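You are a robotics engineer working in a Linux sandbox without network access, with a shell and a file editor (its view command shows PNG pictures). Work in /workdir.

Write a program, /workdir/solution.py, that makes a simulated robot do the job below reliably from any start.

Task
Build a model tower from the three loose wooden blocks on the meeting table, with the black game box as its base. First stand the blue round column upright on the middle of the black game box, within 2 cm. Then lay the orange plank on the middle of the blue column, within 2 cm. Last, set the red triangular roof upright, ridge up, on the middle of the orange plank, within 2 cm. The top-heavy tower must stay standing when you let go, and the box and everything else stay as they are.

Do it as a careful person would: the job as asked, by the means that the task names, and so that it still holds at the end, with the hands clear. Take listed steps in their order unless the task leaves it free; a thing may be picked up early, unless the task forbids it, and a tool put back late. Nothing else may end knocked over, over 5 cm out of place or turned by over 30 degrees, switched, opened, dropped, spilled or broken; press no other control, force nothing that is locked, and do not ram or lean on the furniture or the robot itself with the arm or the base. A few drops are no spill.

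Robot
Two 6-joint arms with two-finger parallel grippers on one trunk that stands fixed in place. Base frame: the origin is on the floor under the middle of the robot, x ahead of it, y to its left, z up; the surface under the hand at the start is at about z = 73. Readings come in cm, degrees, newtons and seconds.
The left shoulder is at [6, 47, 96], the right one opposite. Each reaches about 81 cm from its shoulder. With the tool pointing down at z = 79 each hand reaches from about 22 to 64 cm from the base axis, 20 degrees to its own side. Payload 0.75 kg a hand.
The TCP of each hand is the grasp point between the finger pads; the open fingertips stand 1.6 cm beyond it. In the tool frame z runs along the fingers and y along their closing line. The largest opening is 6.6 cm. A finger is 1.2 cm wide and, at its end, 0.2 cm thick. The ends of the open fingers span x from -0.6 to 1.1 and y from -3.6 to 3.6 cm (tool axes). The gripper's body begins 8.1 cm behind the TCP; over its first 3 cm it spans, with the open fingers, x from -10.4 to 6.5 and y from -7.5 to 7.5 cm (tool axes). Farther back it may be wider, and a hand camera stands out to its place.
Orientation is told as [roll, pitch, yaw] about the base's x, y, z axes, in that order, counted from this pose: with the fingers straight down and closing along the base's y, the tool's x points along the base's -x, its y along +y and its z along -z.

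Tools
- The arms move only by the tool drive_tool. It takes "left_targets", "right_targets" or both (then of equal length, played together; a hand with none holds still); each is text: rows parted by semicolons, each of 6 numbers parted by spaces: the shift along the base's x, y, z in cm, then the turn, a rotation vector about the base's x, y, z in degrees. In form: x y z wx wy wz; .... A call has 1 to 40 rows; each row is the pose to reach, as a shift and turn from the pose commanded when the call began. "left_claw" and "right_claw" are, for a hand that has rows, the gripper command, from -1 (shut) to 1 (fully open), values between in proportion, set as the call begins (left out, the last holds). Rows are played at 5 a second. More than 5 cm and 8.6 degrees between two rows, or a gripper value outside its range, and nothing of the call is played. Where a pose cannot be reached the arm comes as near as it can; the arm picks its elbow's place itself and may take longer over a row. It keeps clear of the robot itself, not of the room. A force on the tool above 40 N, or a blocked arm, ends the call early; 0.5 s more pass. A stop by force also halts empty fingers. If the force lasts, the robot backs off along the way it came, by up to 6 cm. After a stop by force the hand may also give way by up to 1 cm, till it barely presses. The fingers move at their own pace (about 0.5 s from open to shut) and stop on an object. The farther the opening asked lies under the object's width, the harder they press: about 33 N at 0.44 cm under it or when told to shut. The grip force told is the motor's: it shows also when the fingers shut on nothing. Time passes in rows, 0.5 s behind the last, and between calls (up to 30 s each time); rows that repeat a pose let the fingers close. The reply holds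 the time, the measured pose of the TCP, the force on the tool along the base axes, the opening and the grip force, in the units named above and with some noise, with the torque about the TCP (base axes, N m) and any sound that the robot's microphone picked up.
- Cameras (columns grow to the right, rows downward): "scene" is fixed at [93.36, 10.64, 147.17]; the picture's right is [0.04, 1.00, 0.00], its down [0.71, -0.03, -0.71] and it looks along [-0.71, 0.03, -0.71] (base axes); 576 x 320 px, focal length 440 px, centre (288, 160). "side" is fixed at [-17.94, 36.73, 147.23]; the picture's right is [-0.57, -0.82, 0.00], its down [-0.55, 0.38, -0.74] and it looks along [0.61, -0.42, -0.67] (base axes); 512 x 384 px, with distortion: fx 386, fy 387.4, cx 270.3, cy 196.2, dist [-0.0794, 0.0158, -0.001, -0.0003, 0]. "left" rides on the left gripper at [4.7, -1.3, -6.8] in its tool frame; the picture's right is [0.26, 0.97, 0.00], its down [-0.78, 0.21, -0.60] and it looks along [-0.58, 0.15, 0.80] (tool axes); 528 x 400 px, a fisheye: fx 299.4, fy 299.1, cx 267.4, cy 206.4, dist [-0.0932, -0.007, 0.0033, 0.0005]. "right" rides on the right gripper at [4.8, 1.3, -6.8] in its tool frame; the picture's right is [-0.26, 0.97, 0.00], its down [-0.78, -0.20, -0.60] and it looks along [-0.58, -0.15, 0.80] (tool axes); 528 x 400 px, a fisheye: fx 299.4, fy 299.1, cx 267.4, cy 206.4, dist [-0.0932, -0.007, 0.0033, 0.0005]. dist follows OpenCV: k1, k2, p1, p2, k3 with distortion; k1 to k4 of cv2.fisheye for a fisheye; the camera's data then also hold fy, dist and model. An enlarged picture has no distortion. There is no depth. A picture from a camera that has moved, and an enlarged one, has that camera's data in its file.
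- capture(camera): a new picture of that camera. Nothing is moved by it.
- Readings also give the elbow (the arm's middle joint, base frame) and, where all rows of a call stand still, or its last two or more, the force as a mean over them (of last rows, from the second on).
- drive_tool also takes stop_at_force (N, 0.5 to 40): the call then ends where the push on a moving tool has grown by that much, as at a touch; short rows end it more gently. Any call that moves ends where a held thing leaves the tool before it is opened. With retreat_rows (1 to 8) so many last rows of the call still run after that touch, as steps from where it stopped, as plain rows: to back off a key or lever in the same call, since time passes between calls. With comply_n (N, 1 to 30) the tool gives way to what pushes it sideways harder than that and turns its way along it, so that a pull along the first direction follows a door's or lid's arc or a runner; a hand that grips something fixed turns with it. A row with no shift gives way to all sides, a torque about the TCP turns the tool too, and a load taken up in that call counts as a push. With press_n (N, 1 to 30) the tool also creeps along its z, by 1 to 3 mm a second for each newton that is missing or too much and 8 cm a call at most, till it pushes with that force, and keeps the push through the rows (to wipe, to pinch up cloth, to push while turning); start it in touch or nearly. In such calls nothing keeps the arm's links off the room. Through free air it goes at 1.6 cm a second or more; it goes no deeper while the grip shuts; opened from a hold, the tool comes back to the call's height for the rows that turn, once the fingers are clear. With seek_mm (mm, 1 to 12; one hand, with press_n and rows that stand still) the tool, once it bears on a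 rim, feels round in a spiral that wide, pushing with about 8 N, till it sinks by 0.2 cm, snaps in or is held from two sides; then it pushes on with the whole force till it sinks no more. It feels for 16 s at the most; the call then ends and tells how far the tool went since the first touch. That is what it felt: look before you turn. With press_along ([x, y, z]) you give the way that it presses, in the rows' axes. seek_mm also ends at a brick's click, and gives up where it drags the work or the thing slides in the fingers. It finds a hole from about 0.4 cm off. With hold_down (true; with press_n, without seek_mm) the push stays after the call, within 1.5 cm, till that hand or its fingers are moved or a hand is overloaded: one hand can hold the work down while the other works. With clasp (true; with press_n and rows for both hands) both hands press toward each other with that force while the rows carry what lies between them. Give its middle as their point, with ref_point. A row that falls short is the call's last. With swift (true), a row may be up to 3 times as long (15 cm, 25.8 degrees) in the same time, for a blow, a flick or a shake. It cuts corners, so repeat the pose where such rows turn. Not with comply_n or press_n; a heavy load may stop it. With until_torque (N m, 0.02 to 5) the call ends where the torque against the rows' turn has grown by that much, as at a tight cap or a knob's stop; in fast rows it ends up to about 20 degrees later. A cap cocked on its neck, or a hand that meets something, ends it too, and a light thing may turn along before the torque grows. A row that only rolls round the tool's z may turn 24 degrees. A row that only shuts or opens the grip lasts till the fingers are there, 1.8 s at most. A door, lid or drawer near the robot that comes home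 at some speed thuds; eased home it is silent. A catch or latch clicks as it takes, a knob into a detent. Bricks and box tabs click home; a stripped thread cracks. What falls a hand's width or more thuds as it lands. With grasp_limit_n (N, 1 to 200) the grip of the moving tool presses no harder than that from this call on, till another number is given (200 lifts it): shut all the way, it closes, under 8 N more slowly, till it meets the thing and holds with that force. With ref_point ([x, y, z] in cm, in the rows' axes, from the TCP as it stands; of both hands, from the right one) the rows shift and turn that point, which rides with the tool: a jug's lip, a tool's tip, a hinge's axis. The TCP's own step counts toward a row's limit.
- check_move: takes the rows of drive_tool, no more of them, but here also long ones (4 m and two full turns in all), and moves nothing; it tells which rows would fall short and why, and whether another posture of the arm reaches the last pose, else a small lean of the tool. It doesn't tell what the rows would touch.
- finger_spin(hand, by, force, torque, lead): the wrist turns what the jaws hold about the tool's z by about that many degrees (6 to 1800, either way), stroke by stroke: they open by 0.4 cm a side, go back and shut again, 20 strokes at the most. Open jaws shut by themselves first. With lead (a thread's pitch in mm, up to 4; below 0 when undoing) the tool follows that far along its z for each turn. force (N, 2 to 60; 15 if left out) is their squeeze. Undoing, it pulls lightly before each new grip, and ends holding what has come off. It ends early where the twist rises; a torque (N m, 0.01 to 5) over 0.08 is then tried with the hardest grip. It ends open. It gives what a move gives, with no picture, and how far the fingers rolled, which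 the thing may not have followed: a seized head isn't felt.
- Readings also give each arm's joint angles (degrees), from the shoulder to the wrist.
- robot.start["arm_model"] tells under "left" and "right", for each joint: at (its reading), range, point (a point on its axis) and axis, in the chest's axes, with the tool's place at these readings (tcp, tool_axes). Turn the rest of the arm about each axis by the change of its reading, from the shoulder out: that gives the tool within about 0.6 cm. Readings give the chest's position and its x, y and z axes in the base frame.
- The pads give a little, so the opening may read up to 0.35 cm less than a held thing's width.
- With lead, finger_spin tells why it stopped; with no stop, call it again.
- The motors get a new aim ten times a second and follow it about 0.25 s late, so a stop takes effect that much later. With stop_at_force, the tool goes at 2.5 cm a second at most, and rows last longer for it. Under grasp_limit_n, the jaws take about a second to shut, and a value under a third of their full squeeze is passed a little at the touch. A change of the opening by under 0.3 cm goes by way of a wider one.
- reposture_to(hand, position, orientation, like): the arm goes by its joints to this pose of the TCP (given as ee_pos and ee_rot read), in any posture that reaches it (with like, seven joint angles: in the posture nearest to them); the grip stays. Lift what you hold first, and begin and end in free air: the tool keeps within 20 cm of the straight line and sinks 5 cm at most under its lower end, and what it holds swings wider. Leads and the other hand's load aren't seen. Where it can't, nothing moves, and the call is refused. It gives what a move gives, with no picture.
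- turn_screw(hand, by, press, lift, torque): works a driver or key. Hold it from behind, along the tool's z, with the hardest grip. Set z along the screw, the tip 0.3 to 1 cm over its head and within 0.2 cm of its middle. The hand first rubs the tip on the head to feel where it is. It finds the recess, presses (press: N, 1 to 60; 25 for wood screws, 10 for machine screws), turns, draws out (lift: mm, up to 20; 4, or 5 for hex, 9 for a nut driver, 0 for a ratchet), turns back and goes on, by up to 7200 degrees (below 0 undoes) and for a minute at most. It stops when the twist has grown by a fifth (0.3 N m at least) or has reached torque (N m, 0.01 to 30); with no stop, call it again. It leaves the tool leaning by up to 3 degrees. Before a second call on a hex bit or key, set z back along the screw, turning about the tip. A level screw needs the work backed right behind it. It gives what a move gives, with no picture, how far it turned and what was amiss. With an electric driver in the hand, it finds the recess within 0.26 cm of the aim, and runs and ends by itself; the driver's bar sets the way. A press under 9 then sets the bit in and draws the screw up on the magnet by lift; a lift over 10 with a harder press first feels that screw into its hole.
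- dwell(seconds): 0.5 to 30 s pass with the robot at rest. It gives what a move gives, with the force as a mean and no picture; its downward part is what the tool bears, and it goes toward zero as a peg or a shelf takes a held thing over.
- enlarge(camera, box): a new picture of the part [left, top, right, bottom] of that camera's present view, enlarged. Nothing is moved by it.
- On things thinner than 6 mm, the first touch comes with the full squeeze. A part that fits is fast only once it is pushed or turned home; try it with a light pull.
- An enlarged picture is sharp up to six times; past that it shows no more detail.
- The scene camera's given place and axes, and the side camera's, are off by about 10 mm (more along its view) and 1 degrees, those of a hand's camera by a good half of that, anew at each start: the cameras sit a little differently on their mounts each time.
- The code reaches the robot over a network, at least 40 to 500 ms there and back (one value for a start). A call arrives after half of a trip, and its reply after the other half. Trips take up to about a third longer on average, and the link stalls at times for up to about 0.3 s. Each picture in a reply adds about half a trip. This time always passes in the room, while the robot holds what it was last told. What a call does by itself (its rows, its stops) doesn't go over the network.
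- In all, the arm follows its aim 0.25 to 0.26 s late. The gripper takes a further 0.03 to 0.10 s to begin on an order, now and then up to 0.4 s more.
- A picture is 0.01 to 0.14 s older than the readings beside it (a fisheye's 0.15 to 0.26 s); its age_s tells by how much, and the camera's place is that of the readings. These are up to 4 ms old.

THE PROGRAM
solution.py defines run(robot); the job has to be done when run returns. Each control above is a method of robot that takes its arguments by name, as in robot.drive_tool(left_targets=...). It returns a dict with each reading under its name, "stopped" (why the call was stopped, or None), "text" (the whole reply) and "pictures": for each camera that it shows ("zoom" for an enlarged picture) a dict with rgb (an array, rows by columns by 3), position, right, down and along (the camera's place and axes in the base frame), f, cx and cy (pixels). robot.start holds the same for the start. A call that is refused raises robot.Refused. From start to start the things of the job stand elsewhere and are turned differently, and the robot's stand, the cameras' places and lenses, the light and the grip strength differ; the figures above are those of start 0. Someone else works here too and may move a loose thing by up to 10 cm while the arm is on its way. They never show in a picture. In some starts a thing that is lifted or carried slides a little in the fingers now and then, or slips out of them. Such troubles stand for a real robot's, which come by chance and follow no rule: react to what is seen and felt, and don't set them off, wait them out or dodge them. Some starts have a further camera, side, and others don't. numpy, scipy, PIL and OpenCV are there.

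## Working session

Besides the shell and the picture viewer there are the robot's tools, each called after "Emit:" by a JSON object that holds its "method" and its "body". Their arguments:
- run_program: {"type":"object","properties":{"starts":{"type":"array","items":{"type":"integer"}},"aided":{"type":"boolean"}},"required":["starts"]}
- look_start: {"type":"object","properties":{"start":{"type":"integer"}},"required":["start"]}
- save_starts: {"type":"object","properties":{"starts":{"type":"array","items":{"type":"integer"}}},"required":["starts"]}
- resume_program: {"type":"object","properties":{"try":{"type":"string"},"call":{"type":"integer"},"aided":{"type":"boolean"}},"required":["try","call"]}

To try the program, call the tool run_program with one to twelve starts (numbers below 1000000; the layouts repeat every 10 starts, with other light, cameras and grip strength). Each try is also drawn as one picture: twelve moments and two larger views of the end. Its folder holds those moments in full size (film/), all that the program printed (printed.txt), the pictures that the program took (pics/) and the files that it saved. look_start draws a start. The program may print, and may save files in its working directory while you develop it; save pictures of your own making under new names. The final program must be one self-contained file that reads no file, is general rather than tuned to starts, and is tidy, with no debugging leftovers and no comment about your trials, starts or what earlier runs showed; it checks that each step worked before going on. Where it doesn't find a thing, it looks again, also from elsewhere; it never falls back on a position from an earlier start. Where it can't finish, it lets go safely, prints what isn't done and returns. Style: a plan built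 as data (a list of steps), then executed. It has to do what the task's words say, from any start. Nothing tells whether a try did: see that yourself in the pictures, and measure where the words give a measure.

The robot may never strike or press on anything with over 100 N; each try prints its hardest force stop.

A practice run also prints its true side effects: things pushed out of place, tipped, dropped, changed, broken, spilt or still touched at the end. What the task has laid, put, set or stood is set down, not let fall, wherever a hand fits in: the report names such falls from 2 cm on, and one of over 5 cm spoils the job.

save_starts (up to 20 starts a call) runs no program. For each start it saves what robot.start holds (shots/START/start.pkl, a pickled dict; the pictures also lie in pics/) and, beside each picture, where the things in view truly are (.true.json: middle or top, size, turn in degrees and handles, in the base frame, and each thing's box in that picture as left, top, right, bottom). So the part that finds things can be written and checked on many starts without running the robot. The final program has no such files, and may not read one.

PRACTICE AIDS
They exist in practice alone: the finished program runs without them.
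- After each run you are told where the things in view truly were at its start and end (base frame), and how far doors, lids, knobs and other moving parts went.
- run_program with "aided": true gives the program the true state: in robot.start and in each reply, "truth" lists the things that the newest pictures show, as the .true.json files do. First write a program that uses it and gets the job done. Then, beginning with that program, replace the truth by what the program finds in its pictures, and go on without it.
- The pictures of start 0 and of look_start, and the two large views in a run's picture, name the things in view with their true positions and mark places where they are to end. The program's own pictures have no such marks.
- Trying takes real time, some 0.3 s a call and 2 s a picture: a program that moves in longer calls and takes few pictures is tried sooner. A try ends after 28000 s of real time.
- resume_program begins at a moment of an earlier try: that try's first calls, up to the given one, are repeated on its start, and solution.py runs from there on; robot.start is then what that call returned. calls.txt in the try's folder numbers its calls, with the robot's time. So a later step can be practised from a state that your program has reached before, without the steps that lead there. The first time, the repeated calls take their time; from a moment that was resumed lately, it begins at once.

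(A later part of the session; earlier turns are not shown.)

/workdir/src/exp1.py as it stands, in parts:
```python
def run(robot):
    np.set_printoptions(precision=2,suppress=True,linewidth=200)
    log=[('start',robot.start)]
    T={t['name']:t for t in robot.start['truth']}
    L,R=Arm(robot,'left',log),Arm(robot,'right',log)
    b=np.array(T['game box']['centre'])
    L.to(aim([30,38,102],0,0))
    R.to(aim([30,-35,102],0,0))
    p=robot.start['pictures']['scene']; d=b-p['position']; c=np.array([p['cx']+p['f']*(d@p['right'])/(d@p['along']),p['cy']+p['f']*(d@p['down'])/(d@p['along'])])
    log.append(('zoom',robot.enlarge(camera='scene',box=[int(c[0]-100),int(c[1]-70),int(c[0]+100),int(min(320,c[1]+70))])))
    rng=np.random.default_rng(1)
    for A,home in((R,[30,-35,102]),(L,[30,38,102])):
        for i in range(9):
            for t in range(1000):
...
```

View /workdir/view/a.png

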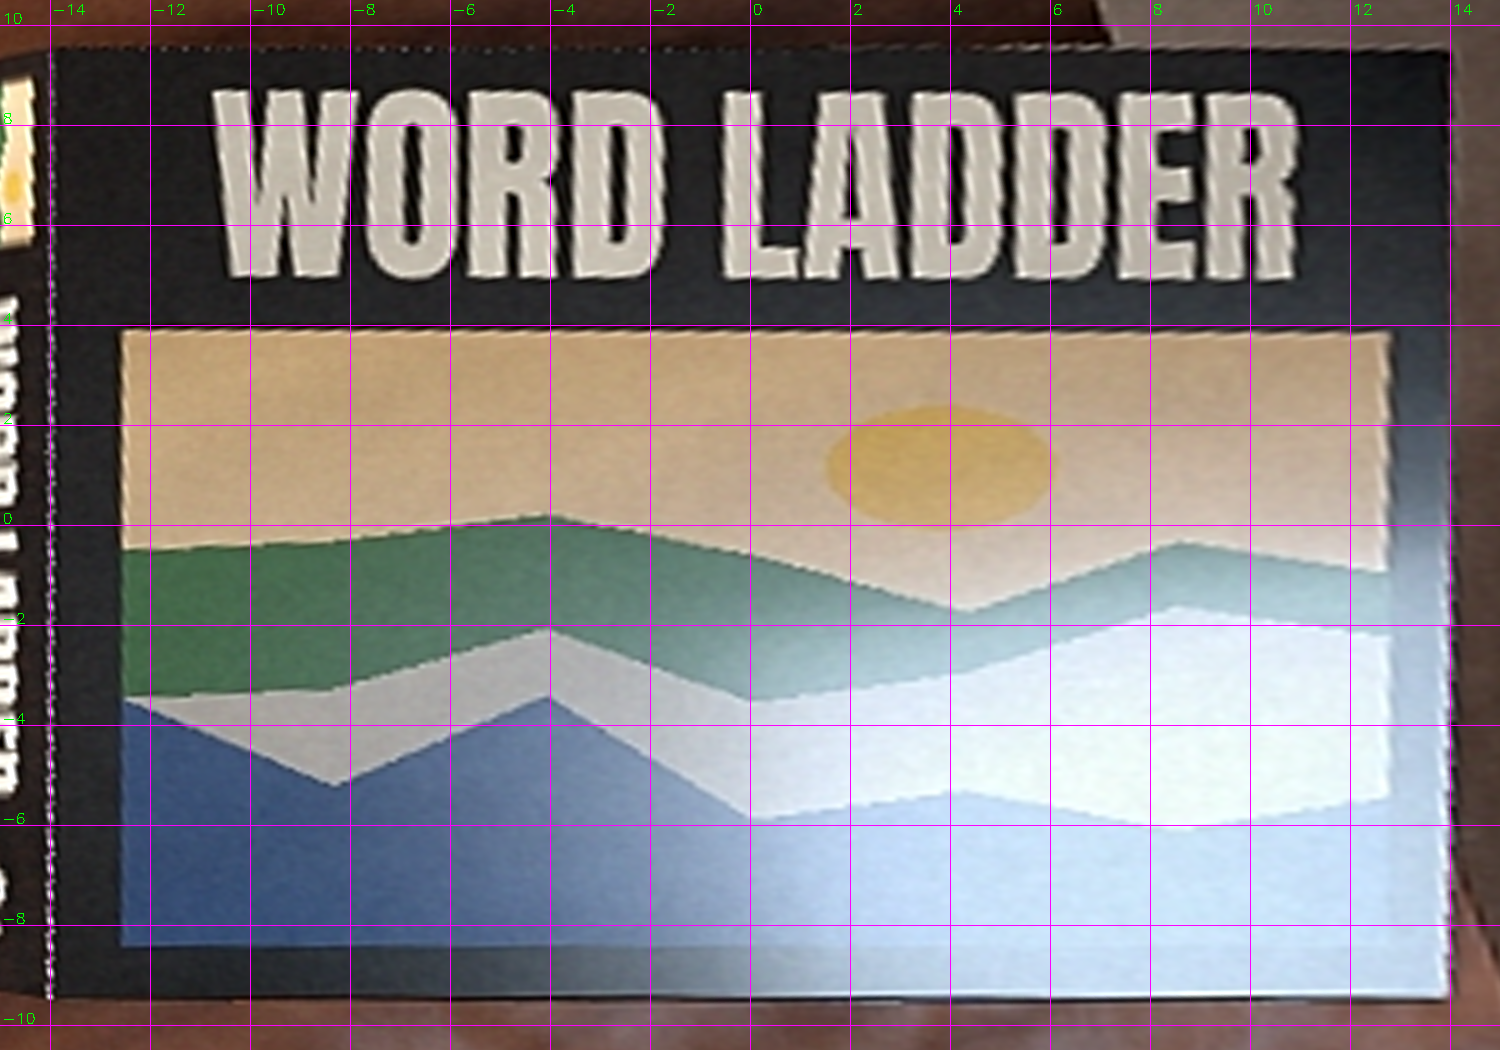

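```bash
cd /workdir; cat > src/p1_geom.py <<'E'
"""Builds a tower on the black game box: blue column, orange plank, red roof.

The arms' readings are a few degrees off, so every grasp and every set-down is steered by the
hand's own camera: the known shapes of the blocks and the print on the box's lid are fitted to
its pictures, which gives the true pose of the hand against the work.

Lengths are in cm, angles in degrees, poses are 4 x 4 matrices in the base frame.
"""
from dataclasses import dataclass

import cv2
import numpy as np
from scipy.ndimage import gaussian_filter1d, map_coordinates
from scipy.spatial import ConvexHull
from scipy.spatial.transform import Rotation

TABLE_Z = 73.0
BOX_SIZE = np.array([28.0, 19.0, 4.0])
LID_Z = TABLE_Z + BOX_SIZE[2]
UP = np.array([0.0, 0.0, 1.0])
FINGERS_DOWN = np.diag([-1.0, 1.0, -1.0])


class Trouble(Exception):
    """A step did not work out; the message tells what was seen or felt."""


# ---------------------------------------------------------------- geometry

def rot(vector):
    return Rotation.from_rotvec(vector, degrees=True).as_matrix()


def turn_of(matrix):
    return Rotation.from_matrix(matrix).as_rotvec(degrees=True)


def pose(position=(0, 0, 0), axes=np.eye(3)):
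    result = np.eye(4)
    result[:3, :3], result[:3, 3] = axes, position
    return result


def inverse(frame):
    return pose(-frame[:3, :3].T @ frame[:3, 3], frame[:3, :3].T)


def apply(frame, points):
    return np.asarray(points, float) @ frame[:3, :3].T + frame[:3, 3]


def moved(frame, step):
    """The frame shifted by step[:3] and turned about its own origin by step[3:]."""
    step = np.pad(np.asarray(step, float), (0, 6 - len(step)))
    return pose(frame[:3, 3] + step[:3], rot(step[3:]) @ frame[:3, :3])


def step_between(start, end):
    return np.r_[end[:3, 3] - start[:3, 3], turn_of(end[:3, :3] @ start[:3, :3].T)]


def norm(vectors):
    return np.linalg.norm(vectors, axis=-1)


def unit(vectors):
    return vectors / np.maximum(norm(vectors), 1e-9)[..., None]


def wrap(angle, period=360.0):
    return (angle + period / 2) % period - period / 2


def bearing(vector):
    return np.degrees(np.arctan2(vector[..., 1], vector[..., 0]))


def along_line(start, end, spacing, trim=0.0):
    """Evenly spread points of a segment, and its direction at each of them."""
    start, end = np.asarray(start, float), np.asarray(end, float)
    length, direction = norm(end - start), unit(end - start)
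    count = max(1, round((length - 2 * trim) / spacing))
    marks = trim + (np.arange(count) + 0.5) / count * (length - 2 * trim)
    return start + marks[:, None] * direction, np.tile(direction, (count, 1))


# ---------------------------------------------------------------- pictures

class View:
    """A picture and its camera, which sits at `mount` on a `carrier` (a hand, or itself)."""

    def __init__(self, picture, carrier=None, mount=np.eye(4)):
        self.rgb = cv2.GaussianBlur(picture["rgb"].astype(np.float32), (0, 0), 0.7)
        self.size = np.array(self.rgb.shape[1::-1])
        self.focal = np.array([picture["f"], picture.get("fy", picture["f"])], float)
        self.centre = np.array([picture["cx"], picture["cy"]]) - 0.5
        self.dist = np.asarray(picture.get("dist", np.zeros(5)), float)
        self.fisheye = picture.get("model") == "fisheye"
        self.carrier = told_pose(picture) if carrier is None else carrier
        self.mount = mount
        self.hidden = np.zeros(self.rgb.shape[:2], np.uint8)

    @property
    def camera(self):
        return self.carrier @ self.mount

    def pixels(self, points):
        """Where points of the base frame fall; those out of the lens's field land far outside."""
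        local = apply(inverse(self.camera), points)
        radius = np.maximum(norm(local[..., :2]), 1e-9)
        angle = np.arctan2(radius, local[..., 2])
        if self.fisheye:
            flat = local[..., :2] * (self._fisheye_radius(np.minimum(angle, 1.7)) / radius)[..., None]
        else:
            flat = local[..., :2] * (np.tan(np.minimum(angle, 1.1)) / radius)[..., None]
            flat = self._distorted(flat)
        return flat * self.focal + self.centre

    def rays(self, pixels):
        """Directions in the base frame that the pixels look along."""
        seen = (np.asarray(pixels, float) - self.centre) / self.focal
        if self.fisheye:
            radius = np.maximum(norm(seen), 1e-9)
            angle = radius.copy()
            for _ in range(12):
                angle = np.minimum(angle + radius - self._fisheye_radius(angle), 1.5)
            flat = seen * (np.tan(angle) / radius)[..., None]
        else:
            flat = seen
            for _ in range(8):
                flat = flat + seen - self._distorted(flat)
        local = np.concatenate([flat, np.ones_like(flat[..., :1])], axis=-1)
        return unit(local) @ self.camera[:3, :3].T

    def on_level(self, pixels, height):
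        """The points at that height which the pixels show."""
        rays, eye = self.rays(pixels), self.camera[:3, 3]
        return eye + rays * ((height - eye[2]) / np.minimum(rays[..., 2], -1e-3))[..., None]

    def shows(self, pixels):
        """Whether the pixels lie in the picture and are not known to be covered."""
        inside = np.all((pixels >= 1) & (pixels <= self.size - 2), axis=-1)
        column, row = np.moveaxis(np.clip(pixels + 0.5, 0, self.size - 1).astype(int), -1, 0)
        return inside & (self.hidden[row, column] == 0)

    def sample(self, pixels, image=None):
        image = self.rgb if image is None else image
        where = [pixels[..., 1], pixels[..., 0]]
        if image.ndim == 2:
            return map_coordinates(image, where, order=1, mode="nearest")
        return np.stack([self.sample(pixels, image[..., c]) for c in range(image.shape[2])], -1)

    def _fisheye_radius(self, angle):
        return angle * np.polyval([*self.dist[3::-1], 1.0], angle ** 2)

    def _distorted(self, flat):
        k1, k2, p1, p2, k3 = self.dist
        x, y = flat[..., 0], flat[..., 1]
        r2 = x * x + y * y
        gain = np.polyval([k3, k2, k1, 1.0], r2)
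        return np.stack([x * gain + 2 * p1 * x * y + p2 * (r2 + 2 * x * x),
                         y * gain + p1 * (r2 + 2 * y * y) + 2 * p2 * x * y], -1)


def told_pose(picture):
    axes = np.column_stack([picture["right"], picture["down"], picture["along"]])
    return pose(picture["position"], Rotation.from_matrix(axes).as_matrix())


E
cat > src/p2_lid.py <<'E'
# ---------------------------------------------------------------- the box's lid

class Lid:
    """The print on the lid, from the lid's middle: x along the title, y toward it."""

    BLACK, SKY, SUN, TITLE = (40, 40, 40), (225, 195, 150), (225, 180, 60), (130, 128, 122)
    HILLS = [(60, 115, 65), (205, 205, 200), (50, 85, 150)]
    STATIONS = [-12.55, -8.33, -4.05, 0.1, 4.35, 8.6, 12.75]
    RIDGES = [[3.87] * 7,
              [-0.5, -0.35, 0.2, -0.62, -1.75, -0.33, -0.97],
              [-3.47, -3.3, -2.05, -3.55, -2.95, -1.6, -2.25],
              [-3.47, -5.25, -3.42, -5.92, -5.33, -6.12, -5.45],
              [-8.42] * 7]
    SUN_MIDDLE, SUN_RADII = np.array([3.85, 1.15]), np.array([2.3, 1.25])
    TITLE_CORNERS = [(-10.7, 4.95), (10.95, 4.95), (10.95, 8.65), (-10.7, 8.65)]

    def __init__(self):
        ridges = [np.column_stack([self.STATIONS, ridge]) for ridge in self.RIDGES]
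        bands = [self.BLACK, self.SKY, *self.HILLS, self.BLACK]
        angles = np.linspace(0, 2 * np.pi, 25)
        sun = self.SUN_MIDDLE + self.SUN_RADII * np.column_stack([np.cos(angles), np.sin(angles)])
        self.patches = [(np.vstack([upper, lower[::-1]]), colour)
                        for upper, lower, colour in zip(ridges, ridges[1:], bands[1:])]
        self.patches += [(sun, self.SUN), (np.array(self.TITLE_CORNERS), self.TITLE)]
        borders = [(ridge, above, below) for ridge, above, below in zip(ridges, bands, bands[1:])]
        for upper, lower, colour in zip(ridges, ridges[1:], bands[1:]):
            borders += [([upper[0], lower[0]], colour, self.BLACK),
                        ([upper[-1], lower[-1]], self.BLACK, colour)]
        borders.append((sun, self.SUN, self.SKY))
        rows = []
        for line, left, right in borders:
            for start, end in zip(line, line[1:]):
                if norm(end - start) > 0.2:
                    points, tangents = along_line([*start, 0], [*end, 0], 0.4, trim=0.05)
                    rows += [(p, t, left, right) for p, t in zip(points, tangents)]
        self.points, self.tangents, self.left, self.right = (np.array(c, float) for c in zip(*rows))

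    def template(self, cell):
        """The lid seen from above, rows along y and columns along x."""
        fine = 8 / cell
        width, height = np.round(BOX_SIZE[:2] / cell).astype(int)
        image = np.full((height * 8, width * 8, 3), self.BLACK, np.float32)
        for corners, colour in self.patches:
            cv2.fillPoly(image, [np.int32((corners + BOX_SIZE[:2] / 2) * fine)], colour)
        return cv2.resize(image, (width, height), interpolation=cv2.INTER_AREA)

    def edges(self, view, frame, reach):
        """Where the print's borders are found, within `reach` pixels of where they should be."""
        scan = Scan(view, apply(frame, self.points), self.tangents @ frame[:3, :3].T, reach)
        left, right = self.left[scan.kept], self.right[scan.kept]
        wanted = unit(left - right)[:, None]
        contrast = scan.ahead(scan.colours) - scan.behind(scan.colours)
        likeness = np.sum(unit(contrast) * wanted, -1)
        for side, colour in ((scan.ahead, left), (scan.behind, right)):
            likeness -= 0.5 * np.maximum(0, norm(tint(side(scan.colours)) - tint(colour)[:, None]) - 0.3)
        return scan.best(np.sum(scan.slope * wanted, -1), np.clip((likeness - 0.7) / 0.2, 0, 1))


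def tint(colours):
    """Colours apart from their brightness; dark ones count as grey."""
    mean = colours.mean(-1, keepdims=True)
    return (colours - mean) / (mean + 40)


# ---------------------------------------------------------------- fitting shapes to pictures

@dataclass
class Edges:
    """Points of a shape, and how far along the normals they were found in a picture."""
    points: np.ndarray
    normals: np.ndarray
    offsets: np.ndarray
    weights: np.ndarray


class Scan:
    """Colour profiles across a shape's edges; they run to the left of each edge's direction."""

    SIDE = 3

    def __init__(self, view, points, tangents, reach):
        pixels = view.pixels(points)
        self.kept = view.shows(pixels)
        self.points, pixels = points[self.kept], pixels[self.kept]
        way = unit(view.pixels(self.points + 0.05 * tangents[self.kept]) - pixels)
        self.normals = np.column_stack([way[:, 1], -way[:, 0]])
        self.reach = reach
        self.marks = np.arange(-reach - self.SIDE, reach + self.SIDE + 1.0)
        self.pixels = pixels[:, None] + self.marks[:, None] * self.normals[:, None]
        self.colours = view.sample(self.pixels)
        self.slope = gaussian_filter1d(self.colours, 0.8, axis=1, order=1, mode="nearest")
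        shown = view.shows(self.pixels)
        self.usable = shown & self.ahead(shown) & self.behind(shown) & (abs(self.marks) <= reach)

    def ahead(self, values):
        return np.roll(values, -self.SIDE, axis=1)

    def behind(self, values):
        return np.roll(values, self.SIDE, axis=1)

    def best(self, strength, likeness):
        """Each profile's most fitting peak of strength."""
        before, after = np.roll(strength, 1, axis=1), np.roll(strength, -1, axis=1)
        peak = self.usable & (strength >= before) & (strength > after) & (strength > 1.5)
        quality = peak * likeness * strength ** 2 / (strength ** 2 + 5.0 ** 2)
        chosen = np.argmax(quality * np.exp(-0.7 * (self.marks / self.reach) ** 2), axis=1)
        at = np.arange(len(chosen)), chosen
        bend = np.minimum(before[at] - 2 * strength[at] + after[at], -1e-6)
        offsets = self.marks[chosen] + np.clip(0.5 * (before[at] - after[at]) / bend, -0.5, 0.5)
        return Edges(self.points, self.normals, offsets, quality[at])


@dataclass
class Guess:
    """A shape at a supposed pose; `slack` is how far off that may be, as shift and turn."""
    shape: object
    pose: np.ndarray
    slack: tuple = (1e-3,) * 6
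    support: float = 0.0        # after a fit: the share of its visible edges that were found
    found: int = 0              # after a fit: the number of edge points that were found


def fit(view, guesses, view_slack=(1e-3,) * 6, reaches=(12, 8, 5, 3, 3)):
    """Moves the view's carrier and the guesses, within their slack, till the edges agree."""
    priors = [view.carrier] + [guess.pose for guess in guesses]
    firmness = 1 / np.concatenate([view_slack] + [guess.slack for guess in guesses]) ** 2
    for reach in reaches:
        matches = [guess.shape.edges(view, guess.pose, reach) for guess in guesses]
        jacobian = np.vstack([_sensitivity(view, guesses, index, edges)
                              for index, edges in enumerate(matches)])
        offsets = np.concatenate([edges.offsets for edges in matches])
        weights = np.concatenate([edges.weights for edges in matches]) / 3.0 ** 2
        frames = [view.carrier] + [guess.pose for guess in guesses]
        drift = np.concatenate([step_between(*pair) for pair in zip(priors, frames)])
        step = np.zeros(len(firmness))
        for scale in np.geomspace(0.7 * reach, max(0.7, 0.12 * reach), 6):
            trust = weights / (1 + ((offsets - jacobian @ step) / scale) ** 2) ** 1.5 / max(1, scale)
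            step = np.linalg.solve(jacobian.T * trust @ jacobian + np.diag(firmness),
                                   jacobian.T * trust @ offsets - firmness * drift)
        view.carrier = moved(view.carrier, step[:6])
        for index, guess in enumerate(guesses):
            guess.pose = moved(guess.pose, step[6 + 6 * index:12 + 6 * index])
    for guess in guesses:
        edges = guess.shape.edges(view, guess.pose, 3)
        guess.found = int(np.sum((abs(edges.offsets) < 1.5) & (edges.weights > 0.15)))
        guess.support = guess.found / max(1, len(edges.offsets))


def _sensitivity(view, guesses, index, edges):
    """How each edge point moves along its normal with the carrier's and the guesses' poses."""
    here = view.pixels(edges.points)
    pull = np.column_stack([np.sum((view.pixels(edges.points + 0.01 * axis) - here) * edges.normals, -1)
                            for axis in np.eye(3)]) / 0.01

    def about(frame):
        return np.hstack([pull, np.radians(np.cross(edges.points - frame[:3, 3], pull))])

    rows = np.zeros((len(pull), 6 + 6 * len(guesses)))
    rows[:, :6] = -about(view.carrier)
    rows[:, 6 + 6 * index:12 + 6 * index] = about(guesses[index].pose)
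    return rows


LID = Lid()


def top_view(view, middle, half, cell, height):
    """The picture laid onto a level square, rows along y and columns along x, and what it shows."""
    marks = np.arange(-half + cell / 2, half, cell)
    x, y = np.meshgrid(middle[0] + marks, middle[1] + marks)
    pixels = view.pixels(np.stack([x, y, np.full_like(x, height)], -1))
    return view.sample(pixels).astype(np.float32), view.shows(pixels)


def find_lid(view, middle=(45, 0), half=50, cell=0.5):
    """The likeliest pose of the lid in a view, from matching its print at every turn."""
    image, shown = top_view(view, middle, half, cell, LID_Z)
    if not shown.any():
        return None
    image[~shown] = image[shown].mean(0)

    def features(colours):
        return np.dstack([2 * tint(colours), np.log(colours.mean(-1) + 40) / 2]).astype(np.float32)

    image, template = features(image), features(LID.template(cell))
    centre = (len(image) - 1) / 2
    best = (-1.0, None)
    for yaw in range(0, 360, 5):
        warp = cv2.getRotationMatrix2D((centre, centre), yaw, 1)
        turned = cv2.warpAffine(image, warp, image.shape[:2], borderMode=cv2.BORDER_REPLICATE)
        scores = cv2.matchTemplate(turned, template, cv2.TM_CCOEFF)
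        _, score, _, corner = cv2.minMaxLoc(scores)
        if score > best[0]:
            offset = (np.add(corner, (np.array(template.shape[1::-1]) - 1) / 2) - centre) * cell
            frame = pose([*middle[:2], LID_Z], rot([0, 0, yaw]))
            best = (score, frame @ pose([*offset, 0]))
    return best[1]


E
cat > dev.py <<'E'
import glob, pickle, json, sys
src=''.join(open(f).read() for f in sorted(glob.glob('/workdir/src/p[0-9]*.py')))
exec(compile(src,'/workdir/all_src.py','exec')); open('/workdir/all_src.py','w').write(src)
np.set_printoptions(precision=2,suppress=True,linewidth=200)
def load(n):
    s=pickle.load(open(f'/workdir/shots/{n}/start.pkl','rb')); T={}
    for f in glob.glob(f'/workdir/shots/{n}/pics/*.true.json'):
        for t in json.load(open(f))['things']:
            if t['name']=='game box' and t['size'][0]!=28: continue
            T[t['name']]=t
    return s,T
def true_lid(T):
    t=T['game box']; return pose([*t['centre'][:2],77],rot([0,0,t['yaw']]))
def rpose(r,h): return pose(r[h+'_ee_pos'],Rotation.from_euler('xyz',r[h+'_ee_rot'],degrees=True).as_matrix()@FINGERS_DOWN)
def grid(ims,nc,w,path='/workdir/view/a.png'):
    ims=[cv2.resize(np.clip(a,0,255).astype(np.uint8),(w,int(a.shape[0]*w/a.shape[1])),interpolation=cv2.INTER_AREA) for a in ims]
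    h=max(a.shape[0] for a in ims)
    ims=[np.pad(a,((0,h-a.shape[0]),(0,0),(0,0))) for a in ims]
    while len(ims)%nc: ims.append(ims[0]*0)
    cv2.imwrite(path,np.vstack([np.hstack(ims[i:i+nc]) for i in range(0,len(ims),nc)])[...,::-1])
def draw(view,guesses,label='',k=2):
    im=cv2.resize(view.rgb,None,fx=k,fy=k); im=np.clip(im,0,255).astype(np.uint8)
    cs,_=cv2.findContours(view.hidden,cv2.RETR_LIST,cv2.CHAIN_APPROX_SIMPLE)
    cv2.drawContours(im,[c*k for c in cs],-1,(0,255,255),1)
    for g in guesses:
        e=g.shape.edges(view,g.pose,3)
        for p,o,w in zip(view.pixels(e.points),e.offsets,e.weights):
            cv2.circle(im,tuple(np.int32((p+.5)*k)),2,(0,255,0) if abs(o)<1.5 and w>.15 else (255,0,255),-1)
    cv2.putText(im,label,(5,30),0,1,(255,255,0),2)
    return im
E
cat > t_lid.py <<'E'
from dev import *
import time
log=pickle.load(open('runs/003_start5/log.pkl','rb'))
s,T=load(5)
ims=[]
for e in log:
    if e[0]!='pic': continue
    h=e[1]; p=e[4]['pictures'][h]; Tr=rpose(e[3],h)
    v=View(p,Tr,inverse(Tr)@told_pose(p))
    g=Guess(LID,true_lid(T))
    t=time.time()
    fit(v,[g],(1,1,1,4,4,4),(40,30,20,12,8,5,3,3))
    d=step_between(Tr,v.carrier)
    print(h,np.array(e[3][h+'_joint angles'])[[0,1,3,4,5,6]].round(),'world',d,'tool',Tr[:3,:3].T@d[:3],Tr[:3,:3].T@d[3:],g.found,round(g.support,2),round(time.time()-t,2))
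    ims.append(draw(v,[g]))
print(v.mount)
grid(ims,5,340)
E
python3 t_lid.py
```

```text
right [ 68.  51.  57. -21.  38.  33.] world [-0.42 -0.49  0.31  2.91  2.5  -4.27] tool [ 0.32 -0.02 -0.64] [-0.38 -0.47  5.71] 223 0.94 0.03
right [ 63.  42.  66. -16.  43.  30.] world [-0.59 -0.37  0.44  2.76  2.12 -4.56] tool [ 0.35  0.12 -0.73] [-0.55 -0.25  5.7 ] 263 0.95 0.04
right [60. 39. 65. -4. 68. 24.] world [-0.67 -0.03  0.63  2.21  1.33 -4.58] tool [ 0.45  0.38 -0.7 ] [-1.87 -0.31  4.91] 332 0.84 0.05
right [ 48.  37.  75.  41.  48. -74.] world [ 0.3  -0.76  0.85  1.51  2.64 -5.04] tool [ 0.08 -0.18 -1.16] [ 1.36 -1.9   5.4 ] 300 0.95 0.04
right [ 56.  25.  90.  12.  35. -20.] world [-0.33 -0.58  0.71  2.42  2.28 -4.98] tool [ 0.19  0.1  -0.95] [ 0.03 -1.44  5.81] 395 1.0 0.05
right [ 58.  39.  64. -14.  64.  48.] world [-0.78 -0.01  0.52  2.64  1.35 -4.34] tool [ 0.56  0.18 -0.74] [-1.38  0.65  5.03] 242 0.98 0.04
right [69. 37. 65. -3. 42.  4.] world [-0.41 -0.46  0.38  2.39  2.64 -4.4 ] tool [ 0.25  0.19 -0.65] [-0.18 -1.11  5.54] 252 0.89 0.04
right [ 54.  23.  92.  24.  44. -51.] world [-0.08 -0.52  0.83  1.8   2.28 -5.21] tool [ 0.06  0.09 -0.98] [ 0.53 -1.82  5.66] 394 1.0 0.05
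right [ 54.  30.  82.  32.  51. -67.] world [ 0.13 -0.52  0.85  1.4   2.38 -5.17] tool [ 0.    0.01 -1.01] [ 1.06 -1.96  5.42] 359 0.98 0.05
left [61. 15. 95. -3. 53. 11.] world [-0.62 -0.02  0.27 -1.08  0.12  1.46] tool [ 0.27 -0.5  -0.37] [ 0.31 -0.77 -1.62] 340 0.99 0.05
left [ 69.   6. 113. -35.  42.  67.] world [-0.66 -0.22 -0.05 -0.99 -0.13  1.32] tool [ 0.46 -0.47 -0.23] [-0.02 -0.53 -1.56] 358 0.99 0.05
left [57. 35. 65. -4. 73. 32.] world [-0.7  -0.22  0.2  -0.77 -0.47  1.18] tool [ 0.5  -0.5  -0.27] [ 0.32 -0.76 -1.24] 338 0.99 0.04
left [ 55.  15. 113.   8.  38. -24.] world [-0.38  0.05  0.23 -1.03  0.18  1.61] tool [ 0.09 -0.35 -0.26] [ 0.03 -0.93 -1.68] 257 0.67 0.05
left [ 56.  46.  53.   0.  81. -22.] world [-0.48  0.13  0.34 -1.14  0.11  1.24] tool [ 0.23 -0.44 -0.34] [ 0.36 -1.09 -1.24] 206 0.95 0.04
left [62. 31. 75. -7. 60. 25.] world [-0.65 -0.15  0.26 -0.95  0.05  1.44] tool [ 0.33 -0.53 -0.36] [ 0.36 -0.56 -1.59] 305 0.92 0.05
left [ 59.  21.  90. -18.  50.  42.] world [-0.61 -0.14  0.18 -1.21 -0.    1.44] tool [ 0.37 -0.39 -0.37] [ 0.38 -0.53 -1.76] 244 0.97 0.04
left [ 48.  18. 116.  63.  22. -87.] world [-0.24  0.15  0.14 -0.85  0.6   1.72] tool [ 0.06 -0.2  -0.23] [-0.52 -0.73 -1.8 ] 152 0.58 0.04
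left [ 66.  27.  95. -21.  31.  37.] world [-0.6  -0.12  0.14 -1.2   0.32  1.61] tool [ 0.23 -0.51 -0.3 ] [ 0.12 -0.61 -1.94] 261 0.95 0.04
[[ 0.26 -0.78 -0.58  4.86]
 [ 0.97  0.21  0.15 -1.26]
 [ 0.   -0.6   0.8  -6.8 ]
 [ 0.    0.    0.    1.  ]]
```

```bash
cd /workdir; cat > t_err.py <<'E'
from dev import *
from scipy.optimize import least_squares
log=pickle.load(open('runs/003_start5/log.pkl','rb'))
s,T=load(5)
def axes(h,q):
    m=s['arm_model'][h]; M=np.eye(4); out=[]
    for j in [0,1,3,4,5,6]:
        a=unit(np.array(m['axis'][j])); p=np.array(m['point'][j])+[0,0,96]
        out.append((M[:3,:3]@a,apply(M,p)))
        R=rot(a*(q[j]-m['at'][j])); M=M@pose(p-R@p,R)
    return out
for h in ('right','left'):
    A=[];b=[]
    for e in log:
        if e[0]!='pic' or e[1]!=h: continue
        p=e[4]['pictures'][h]; Tr=rpose(e[3],h)
        v=View(p,Tr,inverse(Tr)@told_pose(p)); g=Guess(LID,true_lid(T))
        fit(v,[g],(1,1,1,4,4,4),(40,30,20,12,8,5,3,3))
        d=step_between(Tr,v.carrier)
        print(v.mount[:3,3], turn_of(v.mount[:3,:3]))
        J=np.array([np.r_[np.radians(np.cross(a,Tr[:3,3]-o)),a] for a,o in axes(h,e[3][h+'_joint angles'])]).T
        M=np.zeros((6,6));M[:3,:3]=M[3:,3:]=Tr[:3,:3]
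        A.append(np.c_[J,M]);b.append(d)
    A=np.vstack(A);b=np.concatenate(b);W=np.tile([10,10,10,3,3,3],len(b)//6)
    P=np.diag(1/np.array([1,1,1,3,3,3,.5,.5,.5,.6,.6,.6])**2)
    x=np.linalg.solve((A.T*W**2)@A+P,(A.T*W**2)@b)
    print(h,x);print((b-A@x).reshape(-1,6))
E
python3 t_err.py
cat > t_fing.py <<'E'
from dev import *
log=pickle.load(open('runs/003_start5/log.pkl','rb'))
ims=[]
for h in ('right','left'):
    P=np.array([e[4]['pictures'][h]['rgb'] for e in log if e[0]=='pic' and e[1]==h]).astype(np.float32)
    m=255*(P.mean(0)/255)**.6
    m=cv2.resize(m,None,fx=2,fy=2,interpolation=cv2.INTER_CUBIC)
    for x in range(0,528,50): cv2.putText(m,str(x),(2*x,12),0,.4,(0,255,0)); cv2.line(m,(2*x,0),(2*x,800),(0,90,0))
    for y in range(0,400,50): cv2.putText(m,str(y),(0,2*y),0,.4,(0,255,0)); cv2.line(m,(0,2*y),(1056,2*y),(0,90,0))
    ims.append(m)
grid(ims,2,1000)
E
python3 t_fing.py
```

```text
[ 4.75  1.3  -6.81] [-25.59 -33.38 100.82]
[ 4.76  1.29 -6.81] [-25.6  -33.32 100.83]
[ 4.76  1.28 -6.81] [-25.58 -33.42 100.84]
[ 4.72  1.29 -6.8 ] [-25.56 -33.33 100.85]
[ 4.73  1.27 -6.8 ] [-25.65 -33.32 100.81]
[ 4.78  1.28 -6.82] [-25.6  -33.43 100.8 ]
[ 4.73  1.29 -6.81] [-25.58 -33.36 100.83]
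[ 4.77  1.29 -6.79] [-25.64 -33.41 100.83]
[ 4.73  1.3  -6.77] [-25.65 -33.41 100.88]
right [-0.54 -0.6   0.67  2.25 -0.79  3.37  0.39  0.18 -0.55  0.67 -0.33  0.14]
[[ 0.06 -0.05 -0.1   0.12 -0.3  -0.13]
 [ 0.   -0.01 -0.02 -0.03 -0.13 -0.16]
 [-0.02 -0.01 -0.06  0.42  0.14  0.03]
 [ 0.04 -0.11  0.06 -0.2  -0.13  0.  ]
 [-0.05  0.    0.08 -0.02 -0.02 -0.  ]
 [-0.04 -0.1   0.03  0.33  0.02  0.07]
 [-0.05  0.1  -0.16  0.02 -0.41 -0.18]
 [-0.04  0.06  0.11 -0.17  0.01 -0.02]
 [-0.03  0.04  0.07 -0.22 -0.14 -0.05]]
[ 4.81 -1.27 -6.79] [-31.12 -24.08  72.43]
[ 4.81 -1.23 -6.84] [-31.1  -23.98  72.44]
[ 4.85 -1.25 -6.81] [-31.11 -24.01  72.45]
[ 4.83 -1.34 -6.79] [-31.19 -24.06  72.41]
[ 4.81 -1.33 -6.75] [-31.15 -24.07  72.41]
[ 4.87 -1.26 -6.81] [-31.05 -24.04  72.46]
[ 4.87 -1.27 -6.82] [-31.11 -24.03  72.55]
[ 4.8  -1.35 -6.8 ] [-31.16 -24.08  72.41]
[ 4.86 -1.26 -6.8 ] [-31.11 -24.08  72.44]
left [ 0.11 -0.16 -0.14  0.61 -0.1   1.27  0.41 -0.21 -0.12 -0.28 -0.47 -0.05]
[[-0.02 -0.    0.06 -0.02  0.03  0.03]
 [-0.04 -0.04 -0.08  0.2  -0.3  -0.07]
 [-0.03  0.04 -0.09  0.   -0.29 -0.15]
 [ 0.02 -0.05  0.01  0.05  0.1   0.  ]
 [ 0.    0.05 -0.01 -0.08  0.23 -0.06]
 [ 0.01 -0.03  0.03  0.03  0.05  0.06]
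 [ 0.03  0.09  0.04 -0.1  -0.    0.06]
 [-0.    0.    0.04  0.22  0.04  0.15]
 [-0.02 -0.06  0.02  0.    0.04  0.15]]
```

View /workdir/view/a.png

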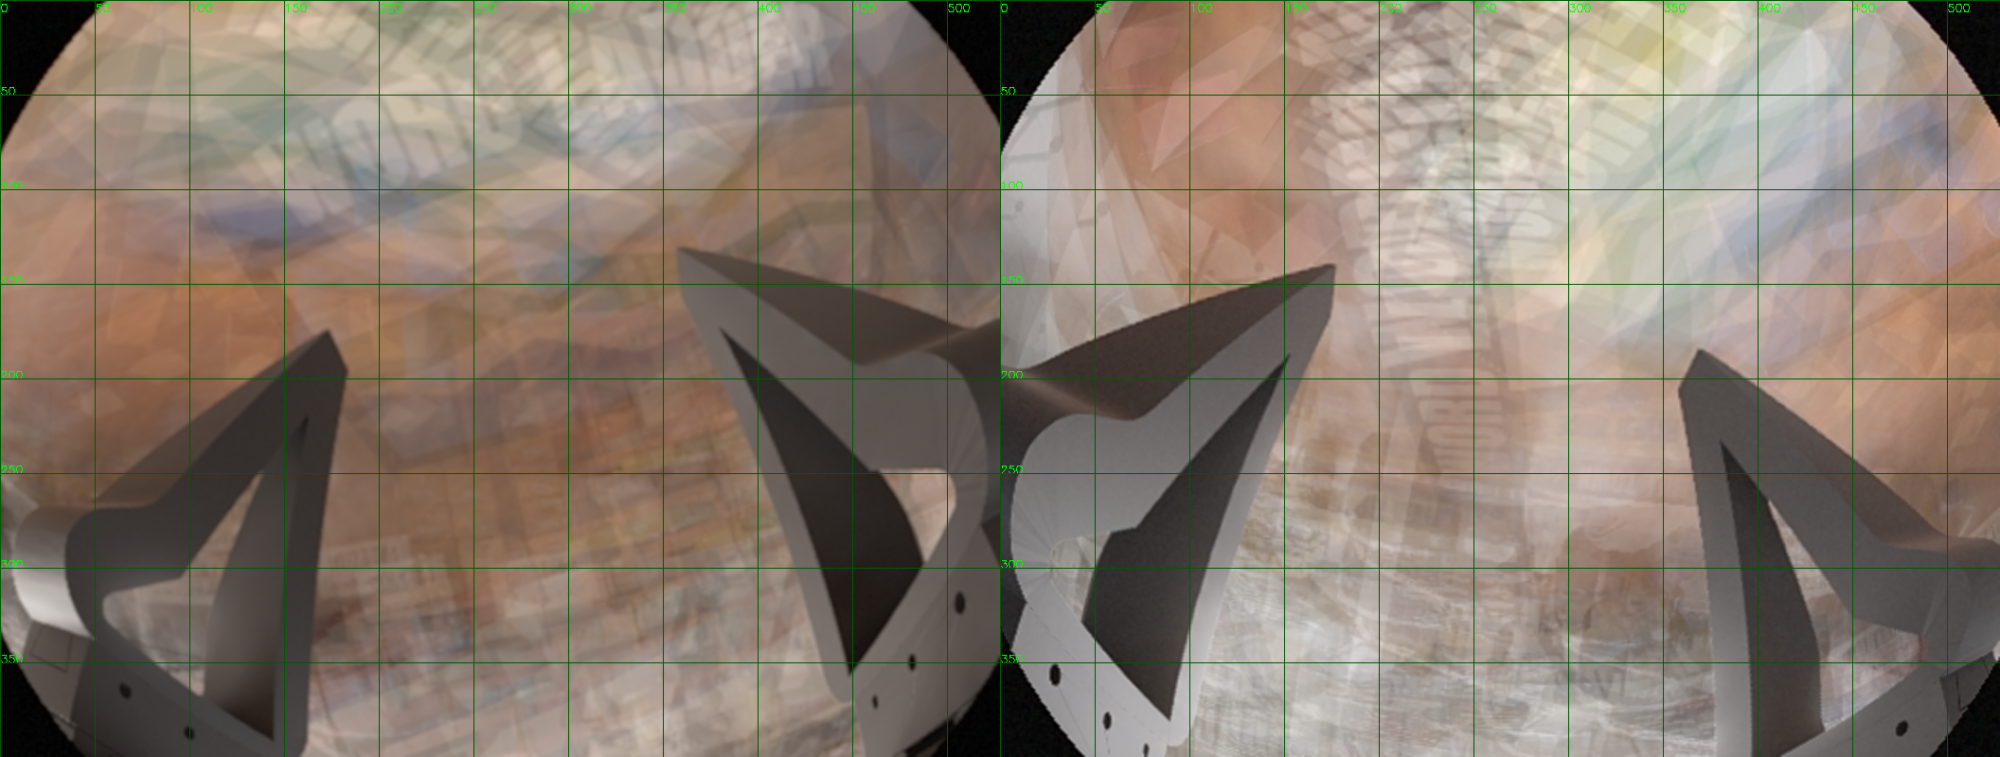

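```bash
cd /workdir; cat > t_fing.py <<'E'
from dev import *
log=pickle.load(open('runs/003_start5/log.pkl','rb'))
e=[e for e in log if e[0]=='pic' and e[1]=='right'][0]
p=e[4]['pictures']['right']; M=inverse(rpose(e[3],'right'))@told_pose(p)
for off in ([0,0,0],[0.39,0.18,-0.55]):
    v=View(p,np.eye(4),moved(M,off))
    for px,y in [((173,174),-3.3),((183,195),-3.3),((163,385),-3.3),((85,267),-3.3),((357,130),3.3),((360,155),3.3),((447,357),3.3),((455,193),3.3)]:
        r=v.rays(np.array(px,float));o=v.camera[:3,3]
        print(px,o+r*(y-o[1])/r[1])
    print()
E
python3 t_fing.py
```

```text
(173, 174) [ 0.6 -3.3  2.1]
(183, 195) [-0.35 -3.3   2.09]
(163, 385) [-1.8 -3.3 -4.7]
(85, 267) [ 1.88 -3.3  -3.58]
(357, 130) [0.57 3.3  2.2 ]
(360, 155) [-0.43  3.3   2.24]
(447, 357) [-0.38  3.3  -5.4 ]
(455, 193) [ 2.31  3.3  -4.03]

(173, 174) [ 0.83 -3.3   1.9 ]
(183, 195) [-0.15 -3.3   1.89]
(163, 385) [-1.67 -3.3  -5.17]
(85, 267) [ 2.16 -3.3  -4.01]
(357, 130) [1.34 3.3  0.84]
(360, 155) [0.43 3.3  0.88]
(447, 357) [ 0.47  3.3  -6.07]
(455, 193) [ 2.92  3.3  -4.83]
```

Emit:
{"method": "save_starts", "body": {"starts": [20,21,22,23,24,25,26,27,28,29,30,31,32,33,34,35,36,37,38,39]}}

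```text
shots/20: start.pkl, pics/000_scene.true.json, pics/000_right.true.json, pics/000_left.true.json, pics/000_side.true.json
shots/21: start.pkl, pics/000_scene.true.json, pics/000_right.true.json, pics/000_left.true.json, pics/000_side.true.json
shots/22: start.pkl, pics/000_scene.true.json, pics/000_right.true.json, pics/000_left.true.json, pics/000_side.true.json
shots/23: start.pkl, pics/000_scene.true.json, pics/000_right.true.json, pics/000_left.true.json, pics/000_side.true.json
shots/24: start.pkl, pics/000_scene.true.json, pics/000_right.true.json, pics/000_left.true.json, pics/000_side.true.json
shots/25: start.pkl, pics/000_scene.true.json, pics/000_right.true.json, pics/000_left.true.json, pics/000_side.true.json
shots/26: start.pkl, pics/000_scene.true.json, pics/000_right.true.json, pics/000_left.true.json, pics/000_side.true.json
shots/27: start.pkl, pics/000_scene.true.json, pics/000_right.true.json, pics/000_left.true.json, pics/000_side.true.json
shots/28: start.pkl, pics/000_scene.true.json, pics/000_right.true.json, pics/000_left.true.json, pics/000_side.true.json
shots/29: start.pkl, pics/000_scene.true.json, pics/000_right.true.json, pics/000_left.true.json, pics/000_side.true.json
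shots/30: start.pkl, pics/000_scene.true.json, pics/000_right.true.json, pics/000_left.true.json, pics/000_side.true.json
shots/31: start.pkl, pics/000_scene.true.json, pics/000_right.true.json, pics/000_left.true.json, pics/000_side.true.json
shots/32: start.pkl, pics/000_scene.true.json, pics/000_right.true.json, pics/000_left.true.json, pics/000_side.true.json
shots/33: start.pkl, pics/000_scene.true.json, pics/000_right.true.json, pics/000_left.true.json, pics/000_side.true.json
shots/34: start.pkl, pics/000_scene.true.json, pics/000_right.true.json, pics/000_left.true.json, pics/000_side.true.json
shots/35: start.pkl, pics/000_scene.true.json, pics/000_right.true.json, pics/000_left.true.json, pics/000_side.true.json
shots/36: start.pkl, pics/000_scene.true.json, pics/000_right.true.json, pics/000_left.true.json, pics/000_side.true.json
shots/37: start.pkl, pics/000_scene.true.json, pics/000_right.true.json, pics/000_left.true.json, pics/000_side.true.json
shots/38: start.pkl, pics/000_scene.true.json, pics/000_right.true.json, pics/000_left.true.json, pics/000_side.true.json
shots/39: start.pkl, pics/000_scene.true.json, pics/000_right.true.json, pics/000_left.true.json, pics/000_side.true.json
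```

```bash
cd /workdir; cat > src/p3_fingers.py <<'E'
# ---------------------------------------------------------------- the fingers

class Fingers:
    """The outline of both fingers as the hand's camera sees it, in the tool frame."""

    # x, y beyond the pad, z of: the far edge's root, the tip's two corners, the near edge's root
    OUTLINE = np.array([[-1.35, 0.0, -3.0], [-0.3, 0.0, 1.7], [0.7, 0.1, 1.7], [1.9, 1.2, -3.0]])
    KNUCKLE = np.array([[2.9, 2.2, -4.6], [2.6, 3.0, -6.0], [-1.0, 3.0, -7.0], [-2.2, 0.0, -6.5]])

    def __init__(self, opening):
        self.opening = opening

    def _placed(self, corners, side):
        return (corners + [0, self.opening / 2, 0]) * [1, side, 1]

    def edges(self, view, frame, reach):
        lines = []
        for side in (-1, 1):
            outline = self._placed(self.OUTLINE, side)[::side]
            lines += [along_line(start, end, 0.12, trim=0.08) for start, end in zip(outline, outline[1:])]
        points, tangents = (np.vstack(part) for part in zip(*lines))
        scan = Scan(view, apply(frame, points), tangents @ frame[:3, :3].T, reach)
        inner, outer = scan.behind(scan.colours), scan.ahead(scan.colours)
        grey = np.clip((0.3 - norm(tint(inner))) / 0.15, 0, 1) * np.clip((170 - inner.mean(-1)) / 60, 0, 1)
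        unlike = np.clip(np.maximum(norm(tint(outer)) / 0.25, outer.mean(-1) / 60 - 1.5), 0.2, 1)
        return scan.best(norm(scan.slope), grey * unlike)

    def cover(self, view):
        """Marks the fingers, and the lens's dark rim, as hidden in a view of their hand."""
        for side in (-1, 1):
            corners = self._placed(np.vstack([self.OUTLINE, self.KNUCKLE]), side)
            line = np.vstack([along_line(start, end, 0.2)[0]
                              for start, end in zip(corners, np.roll(corners, -1, axis=0))])
            cv2.fillPoly(view.hidden, [np.int32(view.pixels(apply(view.carrier, line)))], 1)
        view.hidden = cv2.dilate(view.hidden, np.ones((5, 5), np.uint8))
        rows, columns = np.indices(view.hidden.shape)
        view.hidden[np.hypot(columns - view.centre[0], rows - view.centre[1]) > 0.93 * view.focal[0]] = 1


E
cat > t_fing.py <<'E'
from dev import *
import dev
data=[]
for n in range(40):
    s,T=load(n)
    for h in ('left','right'):
        p=s['pictures'][h]; data.append((n,h,p,inverse(rpose(s,h))@told_pose(p)))
print(np.mean([M[:3,3] for n,h,p,M in data if h=='left'],0),np.std([M[:3,3] for n,h,p,M in data if h=='left'],0))
def calib(p,M,init=None):
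    best=None
    for off in ([init] if init is not None else [(0,0,0),(.4,0,0),(-.4,0,0),(0,.4,0),(0,-.4,0),(0,0,.5),(0,0,-.5)]):
        v=View(p,moved(M,off)); g=Guess(Fingers(6.61),np.eye(4))
        fit(v,[g],(.6,.6,.6,.6,.6,.6),(30,20,12,8,5,3,3) if init is None else (8,5,3,3))
        if best is None or g.found>best[1].found: best=(v,g)
    return best
views=[calib(p,M) for n,h,p,M in data]
O=Fingers.OUTLINE
free=[(0,0),(1,0),(1,2),(2,0),(2,1),(2,2),(3,0),(3,1)]
for it in range(8):
    H=np.zeros((8,8));b=np.zeros(8)
    for (n,h,p,M),(v,g) in zip(data,views):
        if g.support<0.5: continue
        e=g.shape.edges(v,g.pose,5); J=dev._sensitivity(v,[g],0,e)[:,:6]
        # shape jacobian: barycentric on outline
        P=e.points; side=np.sign(P[:,1]); Q=P*np.c_[np.ones(len(P)),side,np.ones(len(P))]-[0,6.61/2,0]
        W=np.zeros((len(P),4)); bd=np.full(len(P),9.)
        for k in range(3):
            t=np.clip((Q-O[k])@(O[k+1]-O[k])/norm(O[k+1]-O[k])**2,0,1); d=norm(O[k]+t[:,None]*(O[k+1]-O[k])-Q); m=d<bd
            W[m]=0;W[m,k]=1-t[m];W[m,k+1]=t[m];bd=np.minimum(bd,d)
        pull=-J[:,:3]*np.c_[np.ones(len(P)),side,np.ones(len(P))]
        S=np.column_stack([W[:,k]*pull[:,a] for k,a in free])
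        w=e.weights/(1+(e.offsets/1.5)**2)/9
        Pm=np.diag(1/np.array([.35,.35,.35,.4,.4,.4])**2); dr=step_between(M,v.carrier)
        A=(J.T*w)@J+Pm; B=(J.T*w)@S; ga=(J.T*w)@e.offsets-Pm@dr
        H+=(S.T*w)@S-B.T@np.linalg.solve(A,B); b+=(S.T*w)@e.offsets-B.T@np.linalg.solve(A,ga)
    x=np.linalg.solve(H+np.eye(8)*3,b)
    for (k,a),d in zip(free,x): O[k,a]+=d
    new=[]
    for (n,h,p,M),(v,g) in zip(data,views):
        if it==3: new.append(calib(p,M)); continue
        v2=View(p,M); v2.carrier=v.carrier
        # keep the prior at the told mount
        fit(v2,[g],(.6,.6,.6,.1,.1,.1),(8,5,3,3)); new.append((v2,g))
    views=new
    print(it,x,np.mean([g.support for v,g in views]))
print(O)
views=[calib(p,M) for n,h,p,M in data]
D=np.array([step_between(M,v.carrier) for (n,h,p,M),(v,g) in zip(data,views)])
print(D[::2].mean(0),D[1::2].mean(0),D.std(0)); print(np.array([g.support for v,g in views]))
ims=[]
for i in np.argsort([g.support for v,g in views])[[0,1,2,3,4,5,40,79]]:
    v,g=views[i]; im=draw(v,[g],f'{data[i][0]} {data[i][1]} {g.support:.2f}')
    v2=View(data[i][2],np.eye(4),v.carrier); g.shape.cover(v2)
    cs,_=cv2.findContours(v2.hidden,cv2.RETR_LIST,cv2.CHAIN_APPROX_SIMPLE); cv2.drawContours(im,[c*2 for c in cs],-1,(0,255,255),1)
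    ims.append(im)
grid(ims,4,480)
E
time python3 t_fing.py
```

```text
[ 4.75 -1.29 -6.75] [0.09 0.09 0.03]
0 [ 0.4   0.24 -0.2   0.37 -0.19 -0.41  0.11  0.29] 0.8547104579935905
1 [ 0.02 -0.01  0.01  0.05 -0.06 -0.08 -0.01  0.06] 0.863372378402499
2 [ 0.01 -0.01  0.    0.02 -0.02 -0.03  0.   -0.  ] 0.866085047259746
3 [ 0.01 -0.   -0.    0.01 -0.01 -0.01  0.   -0.01] 0.8944759171365597
4 [ 0.01  0.   -0.    0.01 -0.01 -0.02  0.01 -0.02] 0.8922930949386773
5 [ 0. -0.  0.  0. -0. -0.  0. -0.] 0.8924432409773775
6 [ 0. -0.  0. -0.  0.  0.  0. -0.] 0.893120951820751
7 [ 0. -0.  0. -0.  0.  0. -0.  0.] 0.8936485166254242
[[-0.9   0.   -3.  ]
 [-0.09  0.    1.52]
 [ 1.15 -0.17  1.15]
 [ 2.01  1.51 -3.  ]]
[ 0.01  0.16 -0.04  0.23  0.   -0.09] [-0.01 -0.08  0.05 -0.34 -0.01  0.19] [0.41 0.36 0.53 0.34 0.17 0.3 ]
[0.95 0.97 0.91 0.96 0.95 0.82 0.85 0.89 0.89 0.95 0.9  0.92 0.86 0.93 0.97 0.86 0.9  0.88 0.89 0.98 0.73 0.96 0.88 0.96 0.99 0.95 0.92 0.87 0.8  0.85 0.81 0.98 0.96 0.87 0.95 0.91 0.87 0.92 0.91
 0.87 0.75 0.89 0.9  0.86 0.95 0.97 0.85 0.89 0.86 0.89 0.98 0.87 0.98 0.95 0.74 0.85 0.97 0.93 0.89 0.89 0.85 0.73 0.77 0.9  0.87 0.9  0.98 0.91 0.91 0.91 0.97 0.98 0.96 0.9  0.9  0.82 0.89 0.83
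 0.85 0.86]
real	0m43.429s
user	0m41.821s
sys	0m0.919s
```

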